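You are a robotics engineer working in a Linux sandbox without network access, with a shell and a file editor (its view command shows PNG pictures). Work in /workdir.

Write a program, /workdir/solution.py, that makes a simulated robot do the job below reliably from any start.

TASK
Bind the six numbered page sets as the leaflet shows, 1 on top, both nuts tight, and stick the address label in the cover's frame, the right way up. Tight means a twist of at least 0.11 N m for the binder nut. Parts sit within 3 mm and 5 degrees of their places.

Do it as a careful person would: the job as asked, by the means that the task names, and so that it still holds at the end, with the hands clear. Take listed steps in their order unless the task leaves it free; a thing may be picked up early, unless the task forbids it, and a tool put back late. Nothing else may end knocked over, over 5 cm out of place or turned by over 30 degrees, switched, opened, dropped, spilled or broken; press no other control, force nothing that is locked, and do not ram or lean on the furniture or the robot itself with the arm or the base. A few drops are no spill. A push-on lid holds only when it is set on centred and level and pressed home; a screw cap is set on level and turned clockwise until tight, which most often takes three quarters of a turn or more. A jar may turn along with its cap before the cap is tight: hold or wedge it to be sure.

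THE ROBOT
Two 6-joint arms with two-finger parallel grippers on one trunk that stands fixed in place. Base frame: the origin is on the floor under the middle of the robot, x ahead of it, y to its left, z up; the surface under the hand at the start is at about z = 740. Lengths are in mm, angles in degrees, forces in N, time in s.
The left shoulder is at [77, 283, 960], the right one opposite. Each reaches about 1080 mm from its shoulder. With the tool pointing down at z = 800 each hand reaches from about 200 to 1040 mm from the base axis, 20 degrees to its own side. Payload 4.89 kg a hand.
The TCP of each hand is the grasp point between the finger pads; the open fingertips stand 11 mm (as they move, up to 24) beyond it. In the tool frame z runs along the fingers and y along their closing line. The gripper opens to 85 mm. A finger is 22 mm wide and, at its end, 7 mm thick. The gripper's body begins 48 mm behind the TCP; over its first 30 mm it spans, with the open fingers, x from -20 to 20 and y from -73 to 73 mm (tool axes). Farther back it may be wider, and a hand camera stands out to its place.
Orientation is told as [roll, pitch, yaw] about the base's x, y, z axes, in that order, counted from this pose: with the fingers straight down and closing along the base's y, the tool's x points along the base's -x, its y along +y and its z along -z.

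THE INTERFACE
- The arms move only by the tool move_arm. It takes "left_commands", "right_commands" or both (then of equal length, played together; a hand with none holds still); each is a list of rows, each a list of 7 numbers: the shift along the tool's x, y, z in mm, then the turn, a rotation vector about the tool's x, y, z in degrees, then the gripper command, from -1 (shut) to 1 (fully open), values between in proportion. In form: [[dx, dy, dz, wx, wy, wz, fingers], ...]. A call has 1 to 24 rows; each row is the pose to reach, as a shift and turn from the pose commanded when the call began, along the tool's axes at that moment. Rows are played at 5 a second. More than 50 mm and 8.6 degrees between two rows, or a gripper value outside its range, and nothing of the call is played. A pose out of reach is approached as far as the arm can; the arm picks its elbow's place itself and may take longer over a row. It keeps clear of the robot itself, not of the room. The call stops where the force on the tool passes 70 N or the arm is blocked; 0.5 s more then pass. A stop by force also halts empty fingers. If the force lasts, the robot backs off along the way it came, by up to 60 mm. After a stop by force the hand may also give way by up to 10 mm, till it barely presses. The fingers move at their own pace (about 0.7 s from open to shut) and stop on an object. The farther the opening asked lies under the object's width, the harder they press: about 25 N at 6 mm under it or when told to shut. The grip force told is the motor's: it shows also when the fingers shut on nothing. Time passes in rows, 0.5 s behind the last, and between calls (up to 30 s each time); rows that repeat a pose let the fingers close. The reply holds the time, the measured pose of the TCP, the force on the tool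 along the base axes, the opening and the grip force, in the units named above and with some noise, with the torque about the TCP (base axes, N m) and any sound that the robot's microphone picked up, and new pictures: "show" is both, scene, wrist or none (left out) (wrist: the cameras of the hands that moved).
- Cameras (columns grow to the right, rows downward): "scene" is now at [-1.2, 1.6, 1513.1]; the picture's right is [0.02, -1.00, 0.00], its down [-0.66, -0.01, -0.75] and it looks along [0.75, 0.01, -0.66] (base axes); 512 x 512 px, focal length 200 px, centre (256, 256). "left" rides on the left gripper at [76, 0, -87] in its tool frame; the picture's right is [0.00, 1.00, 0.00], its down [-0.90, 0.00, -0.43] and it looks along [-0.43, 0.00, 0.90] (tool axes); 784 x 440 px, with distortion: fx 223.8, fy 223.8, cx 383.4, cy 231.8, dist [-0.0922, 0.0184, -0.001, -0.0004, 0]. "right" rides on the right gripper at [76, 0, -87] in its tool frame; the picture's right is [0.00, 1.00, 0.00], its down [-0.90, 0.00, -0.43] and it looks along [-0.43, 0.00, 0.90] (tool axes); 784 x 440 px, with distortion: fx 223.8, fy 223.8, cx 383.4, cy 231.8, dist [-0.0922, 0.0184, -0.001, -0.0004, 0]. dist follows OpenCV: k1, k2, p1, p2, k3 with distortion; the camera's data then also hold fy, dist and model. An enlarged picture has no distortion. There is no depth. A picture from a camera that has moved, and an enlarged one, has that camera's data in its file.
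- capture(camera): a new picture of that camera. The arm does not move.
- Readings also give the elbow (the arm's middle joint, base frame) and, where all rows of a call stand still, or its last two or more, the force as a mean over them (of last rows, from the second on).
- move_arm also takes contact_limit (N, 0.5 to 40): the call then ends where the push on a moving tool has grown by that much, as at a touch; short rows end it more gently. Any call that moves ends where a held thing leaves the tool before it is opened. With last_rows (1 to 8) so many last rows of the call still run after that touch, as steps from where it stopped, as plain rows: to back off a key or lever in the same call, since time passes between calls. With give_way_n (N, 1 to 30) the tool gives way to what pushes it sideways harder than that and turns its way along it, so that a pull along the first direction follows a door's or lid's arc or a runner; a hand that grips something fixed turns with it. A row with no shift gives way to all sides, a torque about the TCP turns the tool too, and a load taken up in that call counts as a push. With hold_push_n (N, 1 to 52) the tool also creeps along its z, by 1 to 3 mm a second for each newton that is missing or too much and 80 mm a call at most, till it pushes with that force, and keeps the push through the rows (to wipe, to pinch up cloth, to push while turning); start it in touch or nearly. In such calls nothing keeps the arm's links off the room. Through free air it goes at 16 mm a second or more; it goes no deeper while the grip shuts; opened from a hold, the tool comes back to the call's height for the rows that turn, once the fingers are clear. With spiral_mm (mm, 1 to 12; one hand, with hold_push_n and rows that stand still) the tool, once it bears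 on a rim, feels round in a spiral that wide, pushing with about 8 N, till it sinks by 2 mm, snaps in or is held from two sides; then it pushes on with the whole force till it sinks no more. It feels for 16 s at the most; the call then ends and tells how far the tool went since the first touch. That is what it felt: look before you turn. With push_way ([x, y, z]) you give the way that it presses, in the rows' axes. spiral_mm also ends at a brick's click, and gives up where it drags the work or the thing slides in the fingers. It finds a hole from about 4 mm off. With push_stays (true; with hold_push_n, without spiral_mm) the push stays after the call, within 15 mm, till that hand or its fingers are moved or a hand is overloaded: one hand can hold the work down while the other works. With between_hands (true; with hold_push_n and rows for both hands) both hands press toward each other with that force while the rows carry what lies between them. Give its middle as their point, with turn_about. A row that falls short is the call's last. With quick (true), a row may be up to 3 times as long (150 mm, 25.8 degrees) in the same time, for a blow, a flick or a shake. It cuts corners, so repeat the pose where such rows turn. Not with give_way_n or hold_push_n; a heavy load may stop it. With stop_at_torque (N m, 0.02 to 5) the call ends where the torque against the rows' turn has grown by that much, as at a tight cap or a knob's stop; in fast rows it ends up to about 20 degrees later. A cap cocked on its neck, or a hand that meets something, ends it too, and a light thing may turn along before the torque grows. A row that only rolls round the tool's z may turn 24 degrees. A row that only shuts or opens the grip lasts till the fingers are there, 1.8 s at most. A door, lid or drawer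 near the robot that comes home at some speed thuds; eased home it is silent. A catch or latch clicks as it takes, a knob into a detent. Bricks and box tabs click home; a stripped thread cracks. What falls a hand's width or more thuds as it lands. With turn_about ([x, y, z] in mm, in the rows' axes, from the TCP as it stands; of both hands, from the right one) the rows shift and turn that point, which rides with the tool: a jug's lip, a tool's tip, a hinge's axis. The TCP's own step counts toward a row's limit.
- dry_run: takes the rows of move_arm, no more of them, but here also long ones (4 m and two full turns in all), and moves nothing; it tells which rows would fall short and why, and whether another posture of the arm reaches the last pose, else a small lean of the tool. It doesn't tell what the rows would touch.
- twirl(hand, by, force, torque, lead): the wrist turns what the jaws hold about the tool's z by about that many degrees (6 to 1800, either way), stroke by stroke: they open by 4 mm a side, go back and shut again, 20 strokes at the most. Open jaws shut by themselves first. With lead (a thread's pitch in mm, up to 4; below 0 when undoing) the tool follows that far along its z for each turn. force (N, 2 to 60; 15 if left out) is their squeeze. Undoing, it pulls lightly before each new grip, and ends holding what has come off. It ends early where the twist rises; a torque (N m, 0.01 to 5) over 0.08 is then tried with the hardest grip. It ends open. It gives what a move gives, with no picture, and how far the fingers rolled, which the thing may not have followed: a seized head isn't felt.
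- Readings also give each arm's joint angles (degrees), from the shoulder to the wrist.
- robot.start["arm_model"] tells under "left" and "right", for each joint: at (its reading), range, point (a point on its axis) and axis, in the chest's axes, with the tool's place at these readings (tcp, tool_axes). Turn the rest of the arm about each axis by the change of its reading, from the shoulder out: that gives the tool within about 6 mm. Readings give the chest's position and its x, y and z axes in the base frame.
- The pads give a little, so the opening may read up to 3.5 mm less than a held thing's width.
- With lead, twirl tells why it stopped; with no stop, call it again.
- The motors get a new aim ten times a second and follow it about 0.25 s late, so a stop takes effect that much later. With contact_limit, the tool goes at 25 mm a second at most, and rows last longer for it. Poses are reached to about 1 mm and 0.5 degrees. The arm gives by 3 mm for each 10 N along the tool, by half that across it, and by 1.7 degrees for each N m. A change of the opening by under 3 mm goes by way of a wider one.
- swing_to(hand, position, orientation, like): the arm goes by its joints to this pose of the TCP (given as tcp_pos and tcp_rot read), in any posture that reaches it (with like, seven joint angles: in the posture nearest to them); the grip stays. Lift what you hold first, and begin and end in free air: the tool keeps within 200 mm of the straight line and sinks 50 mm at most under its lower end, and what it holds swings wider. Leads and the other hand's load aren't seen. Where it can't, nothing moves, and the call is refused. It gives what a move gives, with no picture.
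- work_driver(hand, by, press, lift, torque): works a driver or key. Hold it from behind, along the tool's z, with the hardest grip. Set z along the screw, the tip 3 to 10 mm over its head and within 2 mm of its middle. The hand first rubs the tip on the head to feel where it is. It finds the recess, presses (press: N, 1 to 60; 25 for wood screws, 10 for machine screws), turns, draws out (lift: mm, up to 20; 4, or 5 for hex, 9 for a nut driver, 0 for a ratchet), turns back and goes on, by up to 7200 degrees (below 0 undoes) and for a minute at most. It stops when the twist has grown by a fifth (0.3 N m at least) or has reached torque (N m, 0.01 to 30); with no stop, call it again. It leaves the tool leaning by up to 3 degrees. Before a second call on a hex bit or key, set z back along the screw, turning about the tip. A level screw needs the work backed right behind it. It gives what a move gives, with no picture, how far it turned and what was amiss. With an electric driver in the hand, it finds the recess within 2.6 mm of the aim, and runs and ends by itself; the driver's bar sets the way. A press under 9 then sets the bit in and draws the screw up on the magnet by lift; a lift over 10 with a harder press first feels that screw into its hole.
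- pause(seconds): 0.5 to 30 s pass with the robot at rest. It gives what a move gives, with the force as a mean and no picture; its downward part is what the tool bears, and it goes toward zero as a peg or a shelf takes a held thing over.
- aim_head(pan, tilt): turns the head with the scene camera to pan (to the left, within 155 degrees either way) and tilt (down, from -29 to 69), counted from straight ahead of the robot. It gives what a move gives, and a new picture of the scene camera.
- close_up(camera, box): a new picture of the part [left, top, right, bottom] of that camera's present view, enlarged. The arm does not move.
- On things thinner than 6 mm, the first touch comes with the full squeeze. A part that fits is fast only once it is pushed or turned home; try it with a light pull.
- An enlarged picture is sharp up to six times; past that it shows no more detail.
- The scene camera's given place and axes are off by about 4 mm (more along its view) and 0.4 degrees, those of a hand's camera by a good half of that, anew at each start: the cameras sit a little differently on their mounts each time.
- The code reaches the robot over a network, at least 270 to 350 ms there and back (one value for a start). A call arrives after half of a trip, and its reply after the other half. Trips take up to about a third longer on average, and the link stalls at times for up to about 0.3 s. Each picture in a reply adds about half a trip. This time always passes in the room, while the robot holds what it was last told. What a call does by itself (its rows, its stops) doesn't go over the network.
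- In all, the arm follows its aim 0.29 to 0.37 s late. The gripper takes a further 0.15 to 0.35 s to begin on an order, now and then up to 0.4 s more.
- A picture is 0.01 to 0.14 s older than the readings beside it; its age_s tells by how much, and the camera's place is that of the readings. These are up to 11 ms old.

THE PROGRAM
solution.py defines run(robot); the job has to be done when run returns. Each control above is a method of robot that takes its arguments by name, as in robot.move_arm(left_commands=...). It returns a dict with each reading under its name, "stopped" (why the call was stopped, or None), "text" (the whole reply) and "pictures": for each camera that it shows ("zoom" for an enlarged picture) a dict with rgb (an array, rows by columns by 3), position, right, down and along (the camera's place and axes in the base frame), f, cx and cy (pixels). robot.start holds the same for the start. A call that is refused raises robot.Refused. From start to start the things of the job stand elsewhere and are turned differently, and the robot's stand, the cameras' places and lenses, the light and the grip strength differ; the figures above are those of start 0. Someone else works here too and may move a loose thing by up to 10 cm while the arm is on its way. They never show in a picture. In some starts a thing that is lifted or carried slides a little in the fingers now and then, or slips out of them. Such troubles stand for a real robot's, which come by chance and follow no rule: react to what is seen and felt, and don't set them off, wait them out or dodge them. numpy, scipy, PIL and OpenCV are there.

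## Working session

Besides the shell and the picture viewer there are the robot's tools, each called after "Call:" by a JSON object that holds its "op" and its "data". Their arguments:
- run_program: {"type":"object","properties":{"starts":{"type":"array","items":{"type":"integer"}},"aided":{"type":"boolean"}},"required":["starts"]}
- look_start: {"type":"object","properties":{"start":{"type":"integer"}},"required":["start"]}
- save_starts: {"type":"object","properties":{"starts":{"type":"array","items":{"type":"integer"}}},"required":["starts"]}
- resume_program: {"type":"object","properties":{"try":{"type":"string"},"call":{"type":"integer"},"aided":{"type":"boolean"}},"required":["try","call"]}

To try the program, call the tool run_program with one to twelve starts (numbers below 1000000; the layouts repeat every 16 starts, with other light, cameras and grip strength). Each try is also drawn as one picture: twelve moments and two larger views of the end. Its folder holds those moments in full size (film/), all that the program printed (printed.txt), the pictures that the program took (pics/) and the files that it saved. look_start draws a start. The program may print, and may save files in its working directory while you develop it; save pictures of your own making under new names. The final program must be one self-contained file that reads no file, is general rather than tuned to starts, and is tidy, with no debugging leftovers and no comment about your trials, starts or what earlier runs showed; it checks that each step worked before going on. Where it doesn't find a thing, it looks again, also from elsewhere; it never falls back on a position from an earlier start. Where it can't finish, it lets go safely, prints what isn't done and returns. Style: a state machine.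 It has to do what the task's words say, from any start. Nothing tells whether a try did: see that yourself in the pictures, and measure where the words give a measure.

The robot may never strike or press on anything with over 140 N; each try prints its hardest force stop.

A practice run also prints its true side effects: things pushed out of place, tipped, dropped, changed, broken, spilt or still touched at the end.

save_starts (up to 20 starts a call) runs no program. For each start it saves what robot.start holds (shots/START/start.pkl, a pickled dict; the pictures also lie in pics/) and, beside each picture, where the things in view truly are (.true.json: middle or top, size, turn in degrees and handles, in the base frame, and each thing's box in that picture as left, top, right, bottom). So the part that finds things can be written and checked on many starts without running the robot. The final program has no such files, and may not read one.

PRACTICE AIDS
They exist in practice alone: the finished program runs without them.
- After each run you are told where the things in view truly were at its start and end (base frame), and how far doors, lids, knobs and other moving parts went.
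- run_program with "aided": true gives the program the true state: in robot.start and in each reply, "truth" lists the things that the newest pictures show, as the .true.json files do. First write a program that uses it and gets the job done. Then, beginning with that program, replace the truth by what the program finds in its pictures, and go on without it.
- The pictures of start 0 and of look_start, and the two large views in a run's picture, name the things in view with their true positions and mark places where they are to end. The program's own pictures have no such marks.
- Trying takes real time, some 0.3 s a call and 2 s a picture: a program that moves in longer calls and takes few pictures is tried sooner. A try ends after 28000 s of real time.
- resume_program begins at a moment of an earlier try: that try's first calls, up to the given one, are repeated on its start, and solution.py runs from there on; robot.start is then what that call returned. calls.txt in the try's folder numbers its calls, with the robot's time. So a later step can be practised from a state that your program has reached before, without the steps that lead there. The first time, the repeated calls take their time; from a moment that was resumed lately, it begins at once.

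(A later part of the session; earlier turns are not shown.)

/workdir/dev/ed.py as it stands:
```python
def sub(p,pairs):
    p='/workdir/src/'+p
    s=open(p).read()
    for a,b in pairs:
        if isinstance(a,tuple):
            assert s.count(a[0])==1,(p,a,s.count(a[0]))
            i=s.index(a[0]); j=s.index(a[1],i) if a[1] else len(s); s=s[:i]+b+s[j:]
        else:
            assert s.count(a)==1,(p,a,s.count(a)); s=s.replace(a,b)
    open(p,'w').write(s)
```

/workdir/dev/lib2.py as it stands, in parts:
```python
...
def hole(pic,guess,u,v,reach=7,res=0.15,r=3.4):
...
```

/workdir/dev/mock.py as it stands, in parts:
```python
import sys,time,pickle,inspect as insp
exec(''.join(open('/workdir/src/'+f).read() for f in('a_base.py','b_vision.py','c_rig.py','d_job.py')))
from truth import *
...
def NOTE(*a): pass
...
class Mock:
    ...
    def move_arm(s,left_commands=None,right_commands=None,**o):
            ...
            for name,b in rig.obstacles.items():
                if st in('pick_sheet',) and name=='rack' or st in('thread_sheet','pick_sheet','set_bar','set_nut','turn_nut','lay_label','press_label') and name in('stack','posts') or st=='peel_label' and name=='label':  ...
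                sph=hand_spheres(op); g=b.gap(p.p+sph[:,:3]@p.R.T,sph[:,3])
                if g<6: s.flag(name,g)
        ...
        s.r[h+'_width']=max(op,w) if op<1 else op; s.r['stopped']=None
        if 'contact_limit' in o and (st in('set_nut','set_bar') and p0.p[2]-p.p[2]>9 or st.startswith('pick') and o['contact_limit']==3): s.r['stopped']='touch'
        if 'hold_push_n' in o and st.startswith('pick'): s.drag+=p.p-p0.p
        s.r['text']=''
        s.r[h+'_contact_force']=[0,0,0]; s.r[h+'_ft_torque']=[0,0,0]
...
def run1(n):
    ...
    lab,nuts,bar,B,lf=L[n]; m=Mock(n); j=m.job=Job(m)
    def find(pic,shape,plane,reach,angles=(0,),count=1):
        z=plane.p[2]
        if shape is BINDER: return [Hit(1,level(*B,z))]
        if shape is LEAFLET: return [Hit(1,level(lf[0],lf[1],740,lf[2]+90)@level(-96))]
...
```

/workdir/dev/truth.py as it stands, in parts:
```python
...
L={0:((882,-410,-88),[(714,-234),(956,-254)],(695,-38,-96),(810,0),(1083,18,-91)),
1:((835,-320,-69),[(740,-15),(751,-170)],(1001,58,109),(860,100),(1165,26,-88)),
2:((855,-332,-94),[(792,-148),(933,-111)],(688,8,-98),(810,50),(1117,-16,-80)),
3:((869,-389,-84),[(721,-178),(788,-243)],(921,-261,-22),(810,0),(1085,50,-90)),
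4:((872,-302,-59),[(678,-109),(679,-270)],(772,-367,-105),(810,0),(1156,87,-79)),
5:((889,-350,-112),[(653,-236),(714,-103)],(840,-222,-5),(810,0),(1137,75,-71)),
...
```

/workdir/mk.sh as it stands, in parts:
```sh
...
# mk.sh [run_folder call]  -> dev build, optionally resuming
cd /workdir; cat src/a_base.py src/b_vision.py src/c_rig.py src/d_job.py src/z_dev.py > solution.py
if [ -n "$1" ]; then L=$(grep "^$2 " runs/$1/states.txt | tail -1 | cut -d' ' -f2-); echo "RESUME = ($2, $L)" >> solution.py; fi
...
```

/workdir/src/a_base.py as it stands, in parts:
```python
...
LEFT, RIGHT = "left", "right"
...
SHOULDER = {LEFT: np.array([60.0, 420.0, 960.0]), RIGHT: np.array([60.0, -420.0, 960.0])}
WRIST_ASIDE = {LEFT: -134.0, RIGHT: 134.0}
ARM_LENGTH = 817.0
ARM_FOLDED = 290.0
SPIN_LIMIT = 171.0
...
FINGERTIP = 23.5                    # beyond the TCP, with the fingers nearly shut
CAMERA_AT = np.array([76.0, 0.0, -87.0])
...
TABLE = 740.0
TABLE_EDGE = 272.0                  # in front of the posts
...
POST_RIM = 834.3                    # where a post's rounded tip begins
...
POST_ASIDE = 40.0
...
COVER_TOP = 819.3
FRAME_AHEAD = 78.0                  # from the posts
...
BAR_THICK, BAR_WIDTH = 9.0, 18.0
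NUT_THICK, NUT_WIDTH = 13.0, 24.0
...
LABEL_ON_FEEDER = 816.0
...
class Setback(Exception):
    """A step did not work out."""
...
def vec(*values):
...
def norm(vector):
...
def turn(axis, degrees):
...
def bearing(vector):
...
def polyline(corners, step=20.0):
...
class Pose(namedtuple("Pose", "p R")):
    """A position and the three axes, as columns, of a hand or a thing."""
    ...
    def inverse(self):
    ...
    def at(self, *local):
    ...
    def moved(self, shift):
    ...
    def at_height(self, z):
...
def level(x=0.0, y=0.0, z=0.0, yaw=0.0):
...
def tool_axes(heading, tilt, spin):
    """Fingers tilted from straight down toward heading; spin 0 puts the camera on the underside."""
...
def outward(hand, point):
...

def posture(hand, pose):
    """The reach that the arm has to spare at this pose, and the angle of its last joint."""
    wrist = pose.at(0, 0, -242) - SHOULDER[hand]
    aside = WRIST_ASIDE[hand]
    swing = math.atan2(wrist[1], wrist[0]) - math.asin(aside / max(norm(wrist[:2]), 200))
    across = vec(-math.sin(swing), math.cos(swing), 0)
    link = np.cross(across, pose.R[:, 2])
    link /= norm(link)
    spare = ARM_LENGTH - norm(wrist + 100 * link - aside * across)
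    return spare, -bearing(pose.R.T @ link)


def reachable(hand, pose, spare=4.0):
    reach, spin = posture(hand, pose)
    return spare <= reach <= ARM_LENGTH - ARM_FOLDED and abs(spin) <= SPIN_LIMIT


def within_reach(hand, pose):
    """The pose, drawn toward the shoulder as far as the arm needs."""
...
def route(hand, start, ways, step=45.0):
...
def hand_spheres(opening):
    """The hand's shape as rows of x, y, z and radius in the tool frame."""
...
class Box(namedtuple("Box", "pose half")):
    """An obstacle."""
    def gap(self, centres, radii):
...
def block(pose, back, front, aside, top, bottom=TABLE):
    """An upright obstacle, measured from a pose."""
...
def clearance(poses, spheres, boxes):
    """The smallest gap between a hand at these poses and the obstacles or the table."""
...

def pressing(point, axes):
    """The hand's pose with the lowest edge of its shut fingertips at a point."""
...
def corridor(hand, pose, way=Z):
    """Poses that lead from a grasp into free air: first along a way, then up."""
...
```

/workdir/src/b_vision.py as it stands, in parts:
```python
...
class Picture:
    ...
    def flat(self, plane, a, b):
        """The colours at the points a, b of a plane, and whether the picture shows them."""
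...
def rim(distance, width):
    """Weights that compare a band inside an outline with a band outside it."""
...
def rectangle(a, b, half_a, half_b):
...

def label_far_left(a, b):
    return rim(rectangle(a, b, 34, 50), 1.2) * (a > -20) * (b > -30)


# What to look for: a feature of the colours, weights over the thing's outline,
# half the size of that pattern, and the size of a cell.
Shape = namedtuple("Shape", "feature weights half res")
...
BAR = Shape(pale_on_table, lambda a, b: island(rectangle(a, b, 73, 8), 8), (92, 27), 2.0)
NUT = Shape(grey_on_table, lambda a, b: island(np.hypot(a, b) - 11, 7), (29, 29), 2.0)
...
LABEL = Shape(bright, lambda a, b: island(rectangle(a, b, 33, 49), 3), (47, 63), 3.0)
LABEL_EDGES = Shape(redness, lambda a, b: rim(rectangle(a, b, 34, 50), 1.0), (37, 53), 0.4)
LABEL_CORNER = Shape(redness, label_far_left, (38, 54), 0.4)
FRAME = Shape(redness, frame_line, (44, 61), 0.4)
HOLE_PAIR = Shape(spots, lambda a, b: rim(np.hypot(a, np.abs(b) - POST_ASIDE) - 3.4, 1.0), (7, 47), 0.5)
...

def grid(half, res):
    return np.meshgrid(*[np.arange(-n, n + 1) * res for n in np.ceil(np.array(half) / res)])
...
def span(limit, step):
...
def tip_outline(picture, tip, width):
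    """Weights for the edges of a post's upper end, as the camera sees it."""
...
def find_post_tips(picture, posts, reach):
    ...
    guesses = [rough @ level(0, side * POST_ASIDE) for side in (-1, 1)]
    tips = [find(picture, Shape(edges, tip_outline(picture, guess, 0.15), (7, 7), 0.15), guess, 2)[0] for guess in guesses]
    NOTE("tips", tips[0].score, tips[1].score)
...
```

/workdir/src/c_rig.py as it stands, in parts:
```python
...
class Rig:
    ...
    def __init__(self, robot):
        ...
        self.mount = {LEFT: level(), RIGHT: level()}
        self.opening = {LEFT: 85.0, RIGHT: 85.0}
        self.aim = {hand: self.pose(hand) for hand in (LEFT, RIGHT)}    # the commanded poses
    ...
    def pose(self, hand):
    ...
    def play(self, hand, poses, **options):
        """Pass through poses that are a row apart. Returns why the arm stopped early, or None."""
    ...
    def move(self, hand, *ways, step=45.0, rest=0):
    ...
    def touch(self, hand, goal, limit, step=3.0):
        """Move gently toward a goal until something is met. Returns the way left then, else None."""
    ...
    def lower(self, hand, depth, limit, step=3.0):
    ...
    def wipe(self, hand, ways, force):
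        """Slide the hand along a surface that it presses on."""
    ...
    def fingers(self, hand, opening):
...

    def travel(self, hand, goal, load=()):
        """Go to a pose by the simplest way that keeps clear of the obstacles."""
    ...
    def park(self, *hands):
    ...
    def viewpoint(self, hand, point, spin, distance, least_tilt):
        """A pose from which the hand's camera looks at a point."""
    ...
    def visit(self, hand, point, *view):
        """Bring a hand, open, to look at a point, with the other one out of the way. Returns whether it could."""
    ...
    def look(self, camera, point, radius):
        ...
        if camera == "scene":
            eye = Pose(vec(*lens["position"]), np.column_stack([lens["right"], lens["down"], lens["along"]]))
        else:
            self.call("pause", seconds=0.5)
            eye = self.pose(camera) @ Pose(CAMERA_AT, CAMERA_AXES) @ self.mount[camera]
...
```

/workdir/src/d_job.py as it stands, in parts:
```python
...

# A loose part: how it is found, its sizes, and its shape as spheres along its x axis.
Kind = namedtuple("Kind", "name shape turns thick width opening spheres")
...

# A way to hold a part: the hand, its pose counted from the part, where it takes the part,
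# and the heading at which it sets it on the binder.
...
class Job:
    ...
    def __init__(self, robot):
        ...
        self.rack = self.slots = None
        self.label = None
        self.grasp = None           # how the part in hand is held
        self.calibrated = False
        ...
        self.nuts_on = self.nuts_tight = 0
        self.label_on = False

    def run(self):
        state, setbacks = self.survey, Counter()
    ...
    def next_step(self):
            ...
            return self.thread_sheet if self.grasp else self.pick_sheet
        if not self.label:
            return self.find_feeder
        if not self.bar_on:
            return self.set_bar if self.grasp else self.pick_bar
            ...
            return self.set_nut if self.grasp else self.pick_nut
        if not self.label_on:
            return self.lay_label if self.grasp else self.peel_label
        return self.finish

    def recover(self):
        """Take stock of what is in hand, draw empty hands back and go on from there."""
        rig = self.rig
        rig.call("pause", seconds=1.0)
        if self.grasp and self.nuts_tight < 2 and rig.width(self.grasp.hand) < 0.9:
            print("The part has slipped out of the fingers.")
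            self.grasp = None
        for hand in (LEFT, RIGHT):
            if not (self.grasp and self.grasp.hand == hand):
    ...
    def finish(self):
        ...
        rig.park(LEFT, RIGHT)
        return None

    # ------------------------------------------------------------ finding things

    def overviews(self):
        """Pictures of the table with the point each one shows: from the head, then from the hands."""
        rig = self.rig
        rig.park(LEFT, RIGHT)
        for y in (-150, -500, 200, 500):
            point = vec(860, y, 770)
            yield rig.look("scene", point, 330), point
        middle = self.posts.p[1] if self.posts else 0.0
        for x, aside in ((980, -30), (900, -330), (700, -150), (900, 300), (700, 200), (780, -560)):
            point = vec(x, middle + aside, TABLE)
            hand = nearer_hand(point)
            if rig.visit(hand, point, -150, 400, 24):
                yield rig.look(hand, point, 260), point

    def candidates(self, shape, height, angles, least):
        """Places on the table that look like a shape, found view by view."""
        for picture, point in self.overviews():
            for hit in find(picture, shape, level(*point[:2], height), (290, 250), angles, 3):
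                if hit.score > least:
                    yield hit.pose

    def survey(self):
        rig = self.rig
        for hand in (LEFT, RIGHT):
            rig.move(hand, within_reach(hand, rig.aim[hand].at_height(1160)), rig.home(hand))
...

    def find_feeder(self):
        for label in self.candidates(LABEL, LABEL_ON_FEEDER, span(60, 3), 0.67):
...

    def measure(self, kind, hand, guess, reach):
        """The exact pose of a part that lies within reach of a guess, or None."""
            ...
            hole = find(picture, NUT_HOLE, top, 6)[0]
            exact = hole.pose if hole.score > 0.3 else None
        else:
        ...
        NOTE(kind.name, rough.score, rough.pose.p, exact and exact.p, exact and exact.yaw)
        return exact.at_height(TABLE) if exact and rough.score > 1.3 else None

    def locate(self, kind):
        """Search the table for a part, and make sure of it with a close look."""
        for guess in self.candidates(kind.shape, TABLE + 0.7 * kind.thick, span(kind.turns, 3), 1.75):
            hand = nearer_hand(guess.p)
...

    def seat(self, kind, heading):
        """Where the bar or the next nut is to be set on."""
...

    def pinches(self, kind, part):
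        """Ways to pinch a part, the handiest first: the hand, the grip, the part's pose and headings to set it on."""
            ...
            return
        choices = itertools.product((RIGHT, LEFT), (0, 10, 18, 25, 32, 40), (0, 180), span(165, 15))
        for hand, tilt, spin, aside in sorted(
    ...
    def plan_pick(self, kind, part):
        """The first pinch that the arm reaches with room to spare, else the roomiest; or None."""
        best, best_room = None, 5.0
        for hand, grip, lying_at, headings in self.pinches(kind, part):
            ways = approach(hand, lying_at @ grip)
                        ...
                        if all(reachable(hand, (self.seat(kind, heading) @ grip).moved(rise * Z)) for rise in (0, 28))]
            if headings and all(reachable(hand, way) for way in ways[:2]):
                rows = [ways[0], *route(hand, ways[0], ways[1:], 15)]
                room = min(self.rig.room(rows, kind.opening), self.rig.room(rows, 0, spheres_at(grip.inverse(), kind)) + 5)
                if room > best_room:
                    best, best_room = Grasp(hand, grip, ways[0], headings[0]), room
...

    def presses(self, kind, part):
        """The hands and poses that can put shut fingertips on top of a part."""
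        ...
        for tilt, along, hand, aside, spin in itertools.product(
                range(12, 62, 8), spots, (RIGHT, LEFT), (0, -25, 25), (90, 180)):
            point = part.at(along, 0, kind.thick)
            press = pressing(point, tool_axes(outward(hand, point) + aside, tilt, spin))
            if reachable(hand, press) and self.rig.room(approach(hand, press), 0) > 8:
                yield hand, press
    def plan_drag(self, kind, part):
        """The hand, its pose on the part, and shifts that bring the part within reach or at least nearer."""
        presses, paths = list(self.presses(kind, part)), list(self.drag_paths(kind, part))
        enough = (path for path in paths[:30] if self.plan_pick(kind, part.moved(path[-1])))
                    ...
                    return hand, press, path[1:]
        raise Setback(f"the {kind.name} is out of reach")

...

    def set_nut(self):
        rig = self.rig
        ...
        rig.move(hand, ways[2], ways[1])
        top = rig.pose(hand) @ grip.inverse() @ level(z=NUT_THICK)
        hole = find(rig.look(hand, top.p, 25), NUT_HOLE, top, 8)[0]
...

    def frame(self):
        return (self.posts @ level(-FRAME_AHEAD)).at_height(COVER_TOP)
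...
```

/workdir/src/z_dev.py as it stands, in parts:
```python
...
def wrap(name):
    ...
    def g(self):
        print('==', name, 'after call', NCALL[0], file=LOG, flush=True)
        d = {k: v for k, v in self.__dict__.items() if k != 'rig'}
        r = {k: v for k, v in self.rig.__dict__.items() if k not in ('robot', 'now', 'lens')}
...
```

```bash
cd /workdir/dev; cat > e1.py <<'E'
from ed import sub
sub('a_base.py',[
(('def posture(hand, pose):','def within_reach'),'''def posture(hand, pose):
    """The reach that the arm has to spare at a pose, its last joint's angle and the height of its forearm's end."""
    wrist = pose.at(0, 0, -242) - SHOULDER[hand]
    aside = WRIST_ASIDE[hand]
    swing = math.atan2(wrist[1], wrist[0]) - math.asin(aside / max(norm(wrist[:2]), 200))
    across = vec(-math.sin(swing), math.cos(swing), 0)
    link = np.cross(across, pose.R[:, 2])
    link /= norm(link)
    forearm = wrist + 100 * link - aside * across
    return ARM_LENGTH - norm(forearm), -bearing(pose.R.T @ link), (SHOULDER[hand] + forearm)[2]


def reachable(hand, pose, spare=4.0):
    reach, spin, forearm = posture(hand, pose)
    return spare <= reach <= ARM_LENGTH - ARM_FOLDED and abs(spin) <= SPIN_LIMIT and forearm > TABLE + 80


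'''),
('''def pressing(point, axes):''','''def label_grip(tilt):
    """The hand's pose for holding the label by its near right corner, counted from the label's middle."""
    axes = tool_axes(0, tilt, 90)
    return Pose(vec(-11.3, -45.5, -0.7) - 30 * axes[:, 2], axes)


def pressing(point, axes):'''),
])
sub('b_vision.py',[
('''def label_far_left(a, b):
    return rim(rectangle(a, b, 34, 50), 1.2) * (a > -20) * (b > -30)


''',''),
('LABEL_CORNER = Shape(redness, label_far_left, (38, 54), 0.4)\n',''),
('''def grid(half, res):''','''def printed(picture, label):
    """The shape of the print on the label's far left part, as a picture shows it."""
    def weights(a, b):
        ink = picture.flat(label, a, b)[0][..., 0]
        part = rectangle(a - 14, b - 20, 19, 29) < 0
        return (ink - ink[part].mean()) * part

    return Shape(redness, weights, (36, 52), 0.4)


def grid(half, res):'''),
(('    tips = [find(picture, Shape(edges, tip_outline','    return None\n\n\ndef find_rack'),'''    tips = [find(picture, Shape(edges, tip_outline(picture, guess, 0.15), (7, 7), 0.15), guess, max(2, reach / 4))[0]
            for guess in guesses]
    NOTE("tips", tips[0].score, tips[1].score)
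    if min(tip.score for tip in tips) > 1.4 and abs(norm(tips[1].pose.p - tips[0].pose.p) - 2 * POST_ASIDE) < 5:
        return [tip.pose.p for tip in tips]
'''),
])
sub('c_rig.py',[
('''    def travel(self, hand, goal''','''    def in_sight(self, pose, point):
        """Whether the camera of a hand at this pose has a free view of a point."""
        line = np.array(polyline([pose.at(*CAMERA_AT), point], 8))
        return all(box.gap(line, 3) > 0 for box in self.obstacles.values())

    def travel(self, hand, goal'''),
])
sub('d_job.py',[
(('# A loose part: how','# A way to hold'),'''# A loose part: how it is found, its sizes, where its holes are and its shape as spheres, both along its x axis.
Kind = namedtuple("Kind", "name shape turns thick width opening holes spheres")
CLAMP_BAR = Kind("clamp bar", BAR, 90, BAR_THICK, BAR_WIDTH, 30.0, (-POST_ASIDE, POST_ASIDE),
                 [(a, 0, 5, 9) for a in range(-66, 67, 22)])
BINDER_NUT = Kind("nut", NUT, 0, NUT_THICK, NUT_WIDTH, 38.0, (0,), [(0, 0, 7, 10)])

'''),
('''        self.label = None
        self.grasp''','''        self.print = None           # the shape of the label's print
        self.frame = None           # the frame on the cover
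        self.grasp'''),
('''        self.label_on = False

''','''        self.label_laid = self.label_on = False

'''),
('''        if not self.label:
            return self.find_feeder
''',''),
('''        if not self.label_on:
            return self.lay_label if self.grasp else self.peel_label
        return self.finish
''','''        if not self.label_laid:
            return self.lay_label if self.grasp else self.peel_label
        return self.finish if self.label_on else self.press_label
'''),
(('    def overviews(self):','    def survey(self):'),'''    def overviews(self):
        """Groups of pictures of the table, with the point each one shows: from the head, then from the hands."""
        rig = self.rig
        rig.park(LEFT, RIGHT)
        points = [vec(860, y, 770) for y in (-500, -150, 200, 500)]
        yield [(rig.look("scene", point, 330), point) for point in points]
        middle = self.posts.p[1] if self.posts else 0.0
        for x, aside in ((980, -30), (900, -330), (700, -150), (900, 300), (700, 200), (780, -560)):
            point = vec(x, middle + aside, TABLE)
            hand = nearer_hand(point)
            if rig.visit(hand, point, -150, 400, 24):
                yield [(rig.look(hand, point, 260), point)]

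    def candidates(self, shape, height, angles, least):
        """Places on the table that look like a shape, the likeliest of each group of pictures first."""
        for group in self.overviews():
            hits = [hit for picture, point in group
                    for hit in find(picture, shape, level(*point[:2], height), (290, 250), angles, 3)]
            for hit in sorted(hits, key=lambda hit: -hit.score)[:4]:
                if hit.score > least:
                    NOTE("candidate", hit.score, hit.pose.p, hit.pose.yaw)
                    yield hit.pose

'''),
(('    def find_feeder(self):','    def measure(self, kind'),'''    def labels(self):
        """Places where the label may lie on its feeder, each taken as an obstacle in its turn."""
        for label in self.candidates(LABEL, LABEL_ON_FEEDER, span(60, 3), 0.6):
            self.set_feeder(label)
            yield label

    def set_feeder(self, label):
        self.rig.obstacles.update(feeder=block(label, 112, -14, 62, LABEL_ON_FEEDER), label=Box(label, vec(36, 52, 2)))

'''),
('exact = hole.pose if hole.score > 0.3 else None','exact = hole.pose if hole.score > 0.45 else None\n            NOTE("hole", hole.score)'),
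('if exact and rough.score > 1.3 else None','if exact and rough.score > 1.0 else None'),
(('        for guess in self.candidates(kind.shape','    def seat(self'),'''        for guess in self.candidates(kind.shape, TABLE + 0.7 * kind.thick, span(kind.turns, 3), 1.22):
            hand = nearer_hand(guess.p)
            for view in ((-150, 220, 27), (0, 220, 9)):
                part = self.rig.visit(hand, guess.p, *view) and self.measure(kind, hand, guess, 45)
                if part:
                    return part
        raise Setback(f"the {kind.name} is not to be found")

'''),
('''            if headings and all(reachable(hand, way) for way in ways[:2]):
                rows = [ways[0], *route(hand, ways[0], ways[1:], 15)]
                room = min(self.rig.room(rows, kind.opening), self.rig.room(rows, 0, spheres_at(grip.inverse(), kind)) + 5)
''','''            if (headings and all(reachable(hand, way) for way in ways[:2])
                    and all(rig.in_sight(ways[2], part.at(hole, 0, kind.thick)) for hole in kind.holes)):
                rows = [ways[0], *route(hand, ways[0], ways[1:], 15)]
                room = min(rig.room(rows, kind.opening), rig.room(rows, 0, spheres_at(grip.inverse(), kind)) + 5)
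'''),
('''        best, best_room = None, 5.0
''','''        rig = self.rig
        best, best_room = None, 5.0
'''),
('''        rig = self.rig
        for _ in range(4):
            part = self.locate(kind)
''','''        rig = self.rig
        if not next(self.labels(), None):
            raise Setback("the label feeder is not in sight")
        for _ in range(4):
            part = self.locate(kind)
'''),
(('    def set_nut(self):','        top = rig.pose(hand) @ grip.inverse() @ level(z=NUT_THICK)'),'''    def gauge_nut(self):
        """Touch the bar with the nut, to learn how deep it sits in the fingers. Returns the grip."""
        rig = self.rig
        hand, grip, _, heading = self.grasp
        ways = corridor(hand, level(*self.posts.at(0, 4, 0)[:2], COVER_TOP + BAR_THICK, heading) @ grip)
        rig.travel(hand, ways[3], spheres_at(grip.inverse(), BINDER_NUT))
        rig.move(hand, ways[2], ways[1], ways[0].moved(10 * Z))
        if rig.lower(hand, 14, 3, step=2) is None:
            raise Setback("the nut does not meet the bar")
        NOTE("gauge", rig.pose(hand).p[2] - ways[0].p[2])
        grip = grip.moved((rig.pose(hand).p[2] - ways[0].p[2]) * Z)
        rig.move(hand, ways[0].moved(25 * Z))
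        return grip

    def set_nut(self):
        rig = self.rig
        hand, _, _, heading = self.grasp
        grip = self.gauge_nut()
        rig.move(hand, (self.seat(BINDER_NUT, heading) @ grip).moved(20 * Z))
'''),
(('    def frame(self):',None),'''    def fingertips(self, *point):
        """The left hand's pose with its shut fingertips at a point over the frame."""
        for tilt in range(12, 45, 3):
            axes = tool_axes(outward(LEFT, self.frame.p), tilt, -90)
            if reachable(LEFT, Pose(self.frame.at(30, -42, 20) - FINGERTIP * axes[:, 2], axes), 8):
                break
        return pressing(self.frame.at(*point), axes)

    def watch_frame(self):
        """Have the left hand look down on the cover, and measure the frame. Returns the picture."""
        rig = self.rig
        guess = (self.posts @ level(-FRAME_AHEAD)).at_height(COVER_TOP)
        rig.opening[LEFT] = 85.0
        rig.travel(LEFT, rig.viewpoint(LEFT, guess.p, -150, 215, 18))
        picture = rig.look(LEFT, guess.p, 70)
        frame = find(picture, FRAME, guess, 10, span(4, 0.5))[0]
        NOTE("frame", frame.score, frame.pose.p - guess.p, frame.pose.yaw - guess.yaw)
        if frame.score < 0.4:
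            raise Setback("the frame is not in sight")
        self.frame = frame.pose
        return picture

    def locate_label(self):
        """Search for the label, make sure of it with a close look and learn its print."""
        rig = self.rig
        for guess in self.labels():
            if rig.visit(RIGHT, guess.p, 90, 210, 15):
                rough = find(rig.look(RIGHT, guess.p, 130), LABEL, guess, 110, span(15, 3))[0]
                picture = rig.look(RIGHT, rough.pose.p, 70)
                exact = find(picture, LABEL_EDGES, rough.pose, 8, span(5, 0.5))[0]
                NOTE("label", rough.score, exact.score, exact.pose.p, exact.pose.yaw)
                if rough.score > 0.55 and exact.score > 0.35:
                    self.set_feeder(exact.pose)
                    self.print = printed(picture, exact.pose)
                    return exact.pose
        raise Setback("the label is not to be found")

    def peel_label(self):
        rig = self.rig
        label, grip = self.locate_label(), label_grip(67)
        rig.opening[RIGHT] = 24.0
        rig.travel(RIGHT, label @ level(-70, 0, 90) @ grip)
        rig.move(RIGHT, label @ level(-55, 0, 45) @ grip)
        again = find(rig.look(RIGHT, label.p, 60), self.print, label, 10, span(4, 1))[0]
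        NOTE("label again", again.score, again.pose.p - label.p, again.pose.yaw - label.yaw)
        if again.score < 0.45 or norm(again.pose.p - label.p) > 7:
            raise Setback("the feeder has been moved")
        rig.move(RIGHT, label @ level(-45) @ grip)
        if rig.touch(RIGHT, label @ grip, 5, step=5) is not None:
            raise Setback("the fingers met something at the feeder")
        rig.fingers(RIGHT, 0)
        self.grasp = Grasp(RIGHT, label_grip(72), label @ grip, self.posts.yaw)
        peeling = [label @ Pose(vec(0, -10, rise), turn(X, -roll)) @ level(0, 10) @ grip
                   for roll, rise in ((4, 0), (8, 0), (12, 0), (14, 2), (14, 5), (14, 10), (12, 20), (0, 70))]
        rig.move(RIGHT, *peeling, step=5)
        return self.lay_label

    def lay_label(self):
        """Lay the label's free end in the frame, pin it with the other hand and draw the fingers out."""
        rig = self.rig
        self.watch_frame()
        frame, grip = self.frame, self.grasp.grip
        wanted = frame @ level(-0.4, 1.0, 1.5)
        aim = wanted @ level(z=8.5)
        rig.move(RIGHT, aim @ level(-70, -60, 60) @ grip, aim @ level(z=36) @ grip)
        for _ in range(5):
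            rig.move(RIGHT, aim @ grip, step=6)
            label = find(rig.look(LEFT, frame.p, 70), self.print, wanted, 22, span(15, 0.5))[0]
            NOTE("print", label.score, frame.inverse().at(*label.pose.p), label.pose.yaw - frame.yaw)
            if label.score < 0.45:
                self.grasp = None
                raise Setback("the label is not in the fingers")
            if norm(label.pose.p - wanted.p) < 1.0 and abs(label.pose.yaw - wanted.yaw) < 1.6:
                break
            aim = wanted @ label.pose.inverse() @ aim
        rig.opening[LEFT] = 0.0
        rig.move(LEFT, within_reach(LEFT, self.fingertips(0, 35, 70)), self.fingertips(0, 20, 16))
        if rig.lower(LEFT, 22, 3) is None:
            raise Setback("the fingertips do not meet the label")
        rig.play(LEFT, [rig.aim[LEFT]] * 6, hold_push_n=6, push_stays=True)
        rig.fingers(RIGHT, 5)
        self.grasp, self.label_laid = None, True
        held = rig.aim[RIGHT]
        rig.move(RIGHT, held @ level(z=-25), step=3)
        rig.move(RIGHT, held @ level(z=-70), (held @ level(z=-110)).moved(frame.R @ vec(0, -120, 60)))
        return self.press_label

    def press_label(self):
        rig = self.rig
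        rig.opening[LEFT] = 0.0
        for aside in (20, 0, -20, -39, 39):
            rig.move(LEFT, rig.aim[LEFT].moved(8 * Z), *[self.fingertips(-24, aside, z) for z in (8, 1)], step=15)
            rig.wipe(LEFT, [self.fingertips(27, aside, 0)], 6)
        rig.move(LEFT, rig.aim[LEFT].moved(15 * Z), within_reach(LEFT, self.fingertips(0, 35, 70)))
        return self.inspect

    def inspect(self):
        picture = self.watch_frame()
        label = find(picture, self.print, self.frame.moved(0.3 * Z), 10, span(8, 0.5))[0]
        NOTE("end", label.score, self.frame.inverse().at(*label.pose.p), label.pose.yaw - self.frame.yaw)
        if label.score < 0.45 or norm(label.pose.p - self.frame.p) > 3 or abs(label.pose.yaw - self.frame.yaw) > 5:
            raise Setback("the label does not lie in the middle of the frame")
        self.label_on = True
        return self.finish


def run(robot):
    Job(robot).run()
'''),
])
sub('z_dev.py',[("if k != 'rig'}","if k not in ('rig', 'print')}")])
E
python3 e1.py; cd ..; ./mk.sh; grep -n "posture(" src/*.py dev/mock.py
```

```text
src/a_base.py:138:def posture(hand, pose):
src/a_base.py:151:    reach, spin, forearm = posture(hand, pose)
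src/a_base.py:159:        pose = pose.moved(inward * max(0.0, 10 - posture(hand, pose)[0]))
src/a_base.py:165:    spin_a, spin_b = posture(hand, start)[1], posture(hand, end)[1]
dev/mock.py:24:            sp,j7=posture(h,p)
```

```bash
cd /workdir/dev; python3 - <<'E'
from ed import sub
sub('d_job.py',[('LABEL, guess, 110, span(15, 3))','LABEL, guess, 110, span(45, 3))')])
s=open('mock.py').read()
s=s.replace('sp,j7=posture(h,p)','sp,j7,_=posture(h,p)')
s=s.replace("if 'contact_limit' in o and (st in('set_nut','set_bar') and p0.p[2]-p.p[2]>9 or","if 'contact_limit' in o and (st in('set_nut','set_bar','lay_label') and p0.p[2]-p.p[2]>9 or")
s=s.replace("    def find(pic,shape,plane,reach,angles=(0,),count=1):\n        z=plane.p[2]\n","    def find(pic,shape,plane,reach,angles=(0,),count=1):\n        z=plane.p[2]\n")
s=s.replace("s.r['stopped']='touch'\n","""s.r['stopped']='touch'
        if s.r['stopped'] and 'gauge_nut' in [f.function for f in insp.stack(0)]: s.r[h+'_tcp_pos'][2]+=4
""")
open('mock.py','w').write(s)
E
(timeout 550 python3 mock.py 0 1 2 3 4 5 6 7 > /tmp/m1.txt 2>&1 &) ; timeout 550 python3 mock.py 8 9 10 11 12 13 14 15 > /tmp/m2.txt 2>&1; sleep 20; cat /tmp/m1.txt /tmp/m2.txt | cut -c1-420
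```

```text
The binder is bound and labelled.
0 [-35. -61.  -0.] t 661 calls 248 looks 80 cpu 10 {('thread_sheet', 'wrist1'): 14, ('set_nut', 'reach'): -5, ('peel_label', 'feeder'): 5, ('lay_label', 'HANDS'): 16}
The binder is bound and labelled.
1 [-138. -197.    0.] t 735 calls 275 looks 85 cpu 16 {('thread_sheet', 'wrist1'): 14, ('peel_label', 'feeder'): 5, ('lay_label', 'HANDS'): 19}
The binder is bound and labelled.
2 [-35.  61.   0.] t 696 calls 264 looks 80 cpu 13 {('thread_sheet', 'wrist1'): 14, ('peel_label', 'feeder'): 5, ('lay_label', 'HANDS'): 17}
The binder is bound and labelled.
3 [0. 0. 0.] t 644 calls 242 looks 75 cpu 8 {('thread_sheet', 'wrist1'): 14, ('set_nut', 'reach'): -5, ('peel_label', 'feeder'): 5, ('lay_label', 'HANDS'): 16}
The binder is bound and labelled.
4 [0. 0. 0.] t 638 calls 241 looks 75 cpu 8 {('thread_sheet', 'wrist1'): 14, ('set_nut', 'reach'): -5, ('peel_label', 'feeder'): 5, ('lay_label', 'HANDS'): 16}
The binder is bound and labelled.
5 [0. 0. 0.] t 644 calls 242 looks 75 cpu 10 {('thread_sheet', 'wrist1'): 14, ('set_nut', 'reach'): -5, ('peel_label', 'feeder'): 5, ('lay_label', 'HANDS'): 16}
The binder is bound and labelled.
6 [0. 0. 0.] t 657 calls 255 looks 75 cpu 9 {('thread_sheet', 'wrist1'): 14, ('peel_label', 'feeder'): 5, ('lay_label', 'HANDS'): 17}
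The binder is bound and labelled.
7 [-35.  61.   0.] t 696 calls 264 looks 80 cpu 11 {('thread_sheet', 'wrist1'): 14, ('peel_label', 'feeder'): 5, ('lay_label', 'HANDS'): 17}
The binder is bound and labelled.
8 [0. 0. 0.] t 668 calls 258 looks 75 cpu 8 {('thread_sheet', 'wrist1'): 14, ('peel_label', 'feeder'): 5, ('lay_label', 'HANDS'): 17}
The binder is bound and labelled.
9 [0. 0. 0.] t 631 calls 240 looks 75 cpu 9 {('thread_sheet', 'wrist1'): 14, ('set_nut', 'reach'): -5, ('peel_label', 'feeder'): 5, ('lay_label', 'HANDS'): 16}
The binder is bound and labelled.
10 [   0. -351.    0.] t 668 calls 249 looks 80 cpu 12 {('thread_sheet', 'wrist1'): 16, ('peel_label', 'feeder'): 5, ('lay_label', 'HANDS'): 14}
The binder is bound and labelled.
11 [0. 0. 0.] t 685 calls 271 looks 75 cpu 8 {('thread_sheet', 'wrist1'): 14, ('peel_label', 'feeder'): 5, ('lay_label', 'HANDS'): 15}
The binder is bound and labelled.
12 [-35. -61.   0.] t 686 calls 263 looks 80 cpu 12 {('thread_sheet', 'wrist1'): 14, ('peel_label', 'feeder'): 5, ('lay_label', 'HANDS'): 17}
The binder is bound and labelled.
13 [0. 0. 0.] t 630 calls 240 looks 75 cpu 9 {('thread_sheet', 'wrist1'): 14, ('set_nut', 'reach'): -5, ('peel_label', 'feeder'): 5, ('lay_label', 'HANDS'): 16}
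The binder is bound and labelled.
14 [0. 0. 0.] t 653 calls 254 looks 75 cpu 9 {('thread_sheet', 'wrist1'): 14, ('peel_label', 'feeder'): 5, ('lay_label', 'HANDS'): 15}
The binder is bound and labelled.
15 [0. 0. 0.] t 637 calls 240 looks 75 cpu 7 {('thread_sheet', 'wrist1'): 15, ('peel_label', 'feeder'): 5, ('lay_label', 'HANDS'): 14}
```

```bash
cd /workdir/dev; python3 - <<'E'
from ed import sub
sub('d_job.py',[(('    def gauge_nut(self):','        rig.travel(hand, ways[3], spheres_at(grip.inverse(), BINDER_NUT))'),'''    def gauge_nut(self):
        """Touch the cover with the nut, to learn how deep it sits in the fingers. Returns the grip."""
        rig = self.rig
        hand, grip, _, heading = self.grasp
        ways = corridor(hand, self.seat(BINDER_NUT, heading).at_height(COVER_TOP).moved(-45 * X) @ grip)
'''),
('the nut does not meet the bar','the nut does not meet the cover'),
('rig.move(hand, ways[0].moved(25 * Z))','rig.move(hand, ways[0].moved(34 * Z))')])
s=open('mock.py').read()
s=s.replace("""or st=='peel_label' and name=='label': continue
                sph=hand_spheres(op); g=""","""or st=='peel_label' and name=='label': sph=hand_spheres(op); sph=sph[sph[:,3]>10]
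                else: sph=hand_spheres(op)
                g=""")
open('mock.py','w').write(s)
E
cat > t38.py <<'E'
from mock import *
import mock
def setup(n):
    lab,nuts,bar,B,lf=L[n]; m=Mock(n); j=m.job=Job(m)
    j.set_posts(level(B[0]+62,B[1],POST_RIM)); j.sheets_on=7; j.set_rack(level(B[0]-120,B[1]+290,800),[0]*7); j.set_feeder(level(lab[0],lab[1],816,lab[2]+90))
    j.rig.obstacles['leaflet']=Box(level(lf[0],lf[1],740,lf[2]+90)@level(-96)@Pose(vec(60, 0, 128), turn(Y, 20)), vec(15, 215, 145))
    return j
if __name__=='__main__':
  for n in (0,2,7,12):
    j=setup(n); bar=L[n][2]; part=level(bar[0],bar[1],740,bar[2]); rig=j.rig
    for hand, grip, lying_at, headings in j.pinches(CLAMP_BAR, part):
        ways = approach(hand, lying_at @ grip); rows = [ways[0], *route(hand, ways[0], ways[1:], 15)]
        hs=[h for h in headings if all(reachable(hand, (j.seat(CLAMP_BAR, h) @ grip).moved(rise * Z)) for rise in (0, 28))]
        if hs and all(reachable(hand, way) for way in ways[:2]):
            print(n,hand,round(lying_at.yaw),round(np.degrees(np.arccos(-grip.R[2,2]))),[rig.in_sight(ways[2], part.at(h,0,9)) for h in (-40,40)],round(rig.room(rows,30)),round(rig.room(rows,0,spheres_at(grip.inverse(),CLAMP_BAR))))
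E
python3 t38.py; grep -E "drag|clamp bar" ../runs/034_start{0,7}/log.txt ../runs/035_start12/log.txt | grep "#" | cut -c1-200
```

```text
0 right -96 15 [True, True] -18 -18
0 right 84 15 [True, True] -18 -18
0 left -96 15 [True, True] -18 -18
0 left 84 15 [True, True] -18 -18
0 right -96 5 [True, True] -17 -17
0 right 84 5 [True, True] -17 -17
0 left -96 5 [True, True] -17 -17
0 left 84 5 [True, True] -17 -17
0 right -96 25 [True, True] -18 -18
0 right 84 25 [True, True] -18 -18
0 left -96 25 [True, True] -18 -18
0 left 84 25 [True, True] -18 -18
0 right -96 35 [True, True] -24 -24
0 right 84 35 [True, True] -16 -19
0 left -96 35 [True, True] -24 -24
0 left 84 35 [True, True] -16 -19
2 right -98 15 [True, True] -17 -18
2 right 82 15 [True, True] -16 -14
2 left -98 15 [True, True] -17 -18
2 left 82 15 [True, True] -16 -14
2 left -98 5 [True, True] -16 -17
2 left 82 5 [True, True] -17 -15
2 right -98 25 [True, True] -18 -18
2 right 82 25 [True, True] -17 -15
2 left -98 25 [True, True] -18 -18
2 left 82 25 [True, True] -17 -15
2 right -98 35 [True, True] -20 -20
2 right 82 35 [True, True] -16 -13
2 left -98 35 [True, True] -20 -20
2 left 82 35 [True, True] -16 -13
7 right 58 15 [True, False] -18 -17
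7 right -122 15 [True, False] -18 -18
7 left 58 15 [True, False] -18 -17
7 left -122 15 [True, False] -18 -18
7 left 58 5 [True, False] -17 -17
7 left -122 5 [True, True] -17 -17
7 right 58 25 [True, False] -18 -17
7 right -122 25 [True, False] -18 -19
7 left 58 25 [True, False] -18 -17
7 left -122 25 [True, False] -18 -19
7 right 58 35 [True, False] -15 -13
7 left 58 35 [True, False] -15 -13
7 left -122 35 [True, False] -24 -24
12 right 1 15 [True, True] 2 0
12 right -179 15 [True, True] 1 0
12 left 1 15 [True, True] 2 0
12 left 1 5 [True, True] 1 2
12 left -179 5 [True, True] 1 2
12 right 1 25 [True, True] 2 -1
12 right -179 25 [True, True] -5 -4
12 left 1 25 [True, True] 2 -1
12 right 1 35 [True, True] 2 0
12 left 1 35 [True, True] 2 0
../runs/034_start0/log.txt:   # clamp bar 1.953 [695.14 -37.43 747.  ] [695.6  -37.19 749.  ] 83.239
../runs/034_start0/log.txt:   # drag right [696.59 -77.91 774.27] [[  0.     0.     0.  ]
../runs/034_start0/log.txt:   # clamp bar 1.951 [659.49 -99.11 747.  ] [660.19 -97.67 749.  ] 83.195
../runs/034_start0/log.txt:   # clamp bar 1.689 [659.26 -96.55 747.  ] [660.31 -97.57 749.  ] 83.154
../runs/034_start7/log.txt:   # clamp bar 1.765 [701.03  29.16 747.  ] [703.89  32.55 749.  ] 58.078
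../runs/034_start7/log.txt:   # drag left [698.78  14.22 774.27] [[  0.     0.     0.  ]
../runs/034_start7/log.txt:   # clamp bar 1.938 [690.15 -34.25 747.  ] [690.77 -34.44 749.  ] 57.887
../runs/034_start7/log.txt:   # clamp bar 1.797 [688.96 -35.17 747.  ] [690.92 -34.43 749.  ] 57.962
../runs/035_start12/log.txt:   # clamp bar 1.953 [ 750.88 -114.25  747.  ] [ 752.24 -114.4   747.99] 0.509
../runs/035_start12/log.txt:   # drag right [ 754.04 -113.6   773.44] [[  0.     0.     0.  ]
../runs/035_start12/log.txt:   # clamp bar 1.947 [ 716.76 -176.02  747.  ] [ 717.01 -175.44  748.18] 0.54
../runs/035_start12/log.txt:   # clamp bar 1.886 [ 716.02 -176.46  747.  ] [ 716.73 -175.68  747.97] 0.559
```

```bash
cd /workdir/dev; cat > t39.py <<'E'
from t38 import *
seed=int(sys.argv[1]); rng=np.random.default_rng(seed); T0=time.time(); N=Counter()
while time.time()-T0<float(sys.argv[2]):
    n=rng.integers(16); j=setup(n); k=rng.integers(3); lab,nuts,bar,B,lf=L[n]
    kind=CLAMP_BAR if k==2 else BINDER_NUT; j.nuts_tight=rng.integers(2)
    part=(level(bar[0],bar[1],740,bar[2]) if k==2 else level(*nuts[k],740)).moved(turn(Z,rng.uniform(0,360))@X*rng.uniform(50,100))
    if clearance([part],spheres_at(level(),kind)*(1,1,1,1.0 if k==2 else 1.1)-(0,0,0,1.5),[b for q,b in j.rig.obstacles.items()])<2 or spheres_at(part,kind)[:,0].min()<B[0]-200: continue
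    p0=part; t=time.time(); res='reach'; d=0
    views=[j.rig.viewpoint(nearer_hand(part.p),part.p,*v) for v in ((-150,220,27),(0,220,9))]
    sight=[v is not None and all(j.rig.in_sight(v,part.at(h,0,kind.thick)) for h in kind.holes) for v in views]
    try:
        for d in range(4):
            if j.plan_pick(kind,part): res='ok'; break
            part=part.moved(j.plan_drag(kind,part)[2][-1])
    except Setback as e: res='nodrag'
    if not any(sight): res+=' nosight'
    N[kind.name,res,d if res=='ok' else '']+=1
    if res!='ok' or time.time()-t>20: print(n,kind.name,p0.p[:2],round(p0.yaw),'rel binder',p0.p[:2]-B,'rel label',level(lab[0],lab[1],740,lab[2]+90).inverse().at(*p0.p)[:2],res,d,sight,round(time.time()-t),flush=True)
print(N)
E
(timeout 500 python3 t39.py 1 300 > /tmp/m1.txt 2>&1 &) ; timeout 500 python3 t39.py 2 300 > /tmp/m2.txt 2>&1; sleep 30; cat /tmp/m1.txt /tmp/m2.txt | cut -c1-420
```

```text
1 nut [787.  37.] 0 rel binder [-73. -63.] rel label [ 83. 351.] nodrag 0 [False, True] 23
11 nut [ 785. -146.] 0 rel binder [-75. -96.] rel label [135. 244.] nodrag 0 [False, True] 17
11 nut [ 787. -141.] 0 rel binder [-73. -91.] rel label [139. 248.] nodrag 0 [False, True] 22
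14 nut [ 800. -171.] 0 rel binder [-60. -71.] rel label [142. 304.] nodrag 0 [False, True] 23
4 nut [755. -60.] 0 rel binder [-55. -60.] rel label [ 25. 268.] nodrag 0 [False, True] 27
1 nut [800.  64.] 0 rel binder [-60. -36.] rel label [104. 371.] nodrag 0 [False, True] 25
13 clamp bar [ 730. -101.] -123 rel binder [ -80. -101.] rel label [-96. 275.] ok nosight 1 [False, False] 3
5 nut [739. -25.] 0 rel binder [-71. -25.] rel label [-261.  246.] nodrag 0 [False, True] 30
Counter({('nut', 'ok', 0): 126, ('clamp bar', 'ok', 0): 38, ('clamp bar', 'ok', 1): 19, ('nut', 'nodrag', ''): 7, ('nut', 'ok', 1): 2, ('clamp bar', 'ok nosight', ''): 1})
0 clamp bar [750. -15.] -96 rel binder [-60. -15.] rel label [-119.  400.] nodrag nosight 0 [False, False] 7
10 nut [ 749. -304.] 0 rel binder [ -61. -104.] rel label [ 82. 279.] nodrag 0 [False, True] 16
5 nut [745. -61.] 0 rel binder [-65. -61.] rel label [-242.  214.] nodrag 0 [True, True] 19
11 nut [ 798. -323.] 0 rel binder [ -62. -273.] rel label [81. 75.] nodrag 0 [True, True] 10
7 clamp bar [732. -43.] 58 rel binder [-78. -93.] rel label [-73. 239.] ok nosight 1 [False, False] 4
14 nut [ 797. -190.] 0 rel binder [-63. -90.] rel label [135. 286.] nodrag 0 [False, True] 21
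13 nut [ 802. -313.] 0 rel binder [  -8. -313.] rel label [ 5. 75.] nodrag 0 [True, True] 9
8 nut [900. -84.] 0 rel binder [  90. -134.] rel label [  6. 178.] nodrag 0 [True, True] 20
14 nut [ 759. -415.] 0 rel binder [-101. -315.] rel label [51. 74.] nodrag 0 [True, True] 7
6 nut [ 785. -318.] 0 rel binder [ -25. -368.] rel label [-26.  25.] nodrag 0 [True, True] 7
0 clamp bar [742.  37.] -96 rel binder [-68.  37.] rel label [-124.  452.] nodrag 0 [False, True] 8
9 nut [ 832. -135.] 0 rel binder [  22. -135.] rel label [-103.  221.] nodrag 0 [True, True] 7
2 clamp bar [749.  56.] -98 rel binder [-61.   6.] rel label [-133.  379.] nodrag nosight 0 [False, False] 5
9 nut [ 844. -380.] 0 rel binder [  34. -380.] rel label [-28. -13.] nodrag 0 [True, True] 5
7 nut [753.   4.] 0 rel binder [-57. -46.] rel label [-59. 288.] nodrag nosight 0 [False, False] 25
Counter({('nut', 'ok', 0): 196, ('clamp bar', 'ok', 0): 53, ('clamp bar', 'ok', 1): 20, ('nut', 'nodrag', ''): 10, ('clamp bar', 'nodrag nosight', ''): 2, ('clamp bar', 'ok nosight', ''): 1, ('clamp bar', 'nodrag', ''): 1, ('nut', 'nodrag nosight', ''): 1})
```

```bash
cd /workdir/dev; cat > e2.py <<'E'
from ed import sub
sub('a_base.py',[
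('its last joint\'s angle and the height of its forearm\'s end."""','its last joint\'s angle and where its forearm ends."""'),
('(SHOULDER[hand] + forearm)[2]','SHOULDER[hand] + forearm'),
('''    reach, spin, forearm = posture(hand, pose)
    return spare <= reach <= ARM_LENGTH - ARM_FOLDED and abs(spin) <= SPIN_LIMIT and forearm > TABLE + 80
''','''    reach, spin, _ = posture(hand, pose)
    return spare <= reach <= ARM_LENGTH - ARM_FOLDED and abs(spin) <= SPIN_LIMIT
''')])
sub('c_rig.py',[
('''        self.opening = {LEFT: 85.0''','''        self.head_shift = np.zeros(3)   # what the head camera's given place is off by
        self.opening = {LEFT: 85.0'''),
('''np.column_stack([lens["right"], lens["down"], lens["along"]]))
''','''np.column_stack([lens["right"], lens["down"], lens["along"]]))
            eye = eye.moved(self.head_shift)
''')])
sub('d_job.py',[
('''        rig = self.rig
        self.calibrate_camera(LEFT)
''','''        rig = self.rig
        from_head = self.posts.p
        self.calibrate_camera(LEFT)
        rig.head_shift = rig.head_shift + self.posts.p - from_head
        self.set_rack(self.rack.moved(self.posts.p - from_head), self.slots)
'''),
('(0, 10, 18, 25, 32, 40), (0, 180)','(0, 10, 18, 25, 32, 40, 48, 56), (0, 180)'),
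('''    def pinches(self, kind, part):''','''    def can_reach(self, hand, pose):
        """Whether the arm gets to a pose with its forearm clear of the table."""
        x, _, z = posture(hand, pose)[2]
        return reachable(hand, pose) and (z > TABLE + 80 or x < self.posts.p[0] - TABLE_EDGE - 80)

    def pinches(self, kind, part):'''),
('all(reachable(hand, way) for way in ways[:2])','all(self.can_reach(hand, way) for way in ways[:2])'),
('''                range(12, 62, 8), spots, (RIGHT, LEFT), (0, -25, 25), (90, 180)):''','''                range(12, 70, 8), spots, (RIGHT, LEFT), (0, -25, 25, -55, 55, -85, 85), (90, 180)):'''),
('if reachable(hand, press) and self.rig.room(approach(hand, press), 0) > 8:','if self.can_reach(hand, press) and self.rig.room(approach(hand, press), 0) > least:'),
('def presses(self, kind, part):','def presses(self, kind, part, least):'),
(('''        presses, paths = list(self.presses(kind, part))''','        raise Setback(f"the {kind.name} is out of reach")'),'''        paths = list(self.drag_paths(kind, part))
        enough = [path for path in paths[:30] if self.plan_pick(kind, part.moved(path[-1]))]
        for least in (8, 1):
            presses = list(self.presses(kind, part, least))
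            for path, (hand, press) in itertools.product(enough + paths, presses):
                if all(self.can_reach(hand, press.moved(shift)) for shift in path):
                    rows = [press.moved(shift) for shift in polyline([*path, path[-1] + 40 * Z])]
                    if self.rig.room(rows, 0) > least:
                        return hand, press, path[1:]
'''),
])
E
python3 e2.py; (timeout 500 python3 t39.py 1 300 > /tmp/m1.txt 2>&1 &) ; timeout 500 python3 t39.py 2 300 > /tmp/m2.txt 2>&1; sleep 30; cat /tmp/m1.txt /tmp/m2.txt | cut -c1-420
```

```text
14 nut [ 800. -171.] 0 rel binder [-60. -71.] rel label [142. 304.] nodrag 0 [False, True] 16
4 nut [755. -60.] 0 rel binder [-55. -60.] rel label [ 25. 268.] nodrag 0 [False, True] 35
1 nut [800.  64.] 0 rel binder [-60. -36.] rel label [104. 371.] nodrag 0 [False, True] 32
13 clamp bar [ 730. -101.] -123 rel binder [ -80. -101.] rel label [-96. 275.] ok nosight 1 [False, False] 10
Counter({('nut', 'ok', 0): 121, ('clamp bar', 'ok', 0): 36, ('clamp bar', 'ok', 1): 17, ('nut', 'nodrag', ''): 3, ('nut', 'ok', 1): 2, ('clamp bar', 'ok nosight', ''): 1})
0 clamp bar [750. -15.] -96 rel binder [-60. -15.] rel label [-119.  400.] ok nosight 1 [False, False] 11
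5 nut [745. -61.] 0 rel binder [-65. -61.] rel label [-242.  214.] nodrag 0 [True, True] 18
7 clamp bar [732. -43.] 58 rel binder [-78. -93.] rel label [-73. 239.] ok nosight 1 [False, False] 6
8 nut [900. -84.] 0 rel binder [  90. -134.] rel label [  6. 178.] ok 1 [True, True] 26
Counter({('nut', 'ok', 0): 171, ('clamp bar', 'ok', 0): 46, ('clamp bar', 'ok', 1): 19, ('nut', 'ok', 1): 5, ('clamp bar', 'ok nosight', ''): 2, ('nut', 'nodrag', ''): 1})
```

```bash
cd /workdir/dev; python3 - <<'E'
from ed import sub
sub('d_job.py',[('-85, 85), (90, 180)):','-85, 85), (90, 180, 160)):')])
E
cat > t40.py <<'E'
from t38 import *
for n,p in ((14,(800,-171)),(4,(755,-60)),(1,(800,64)),(5,(745,-61)),(3,(729,-81))):
    j=setup(n); part=level(*p,740); t=time.time()
    g=j.plan_pick(BINDER_NUT,part)
    if g: print(n,'pick',g.hand,g.pick.p,np.degrees(np.arccos(-g.grip.R[2,2])),g.grip.R[2,0]); continue
    try: h,pr,sh=j.plan_drag(BINDER_NUT,part); print(n,h,np.degrees(np.arccos(-pr.R[2,2])),sh[-1],time.time()-t)
    except Setback as e: print(n,e,time.time()-t)
E
timeout 500 python3 t40.py
```

```text
14 the nut is out of reach 26.422102212905884
4 the nut is out of reach 31.285656929016113
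1 the nut is out of reach 32.70091700553894
5 the nut is out of reach 24.915414571762085
3 pick right [719. -90. 764.] 55.99999999999999 0.8290375725550417
```

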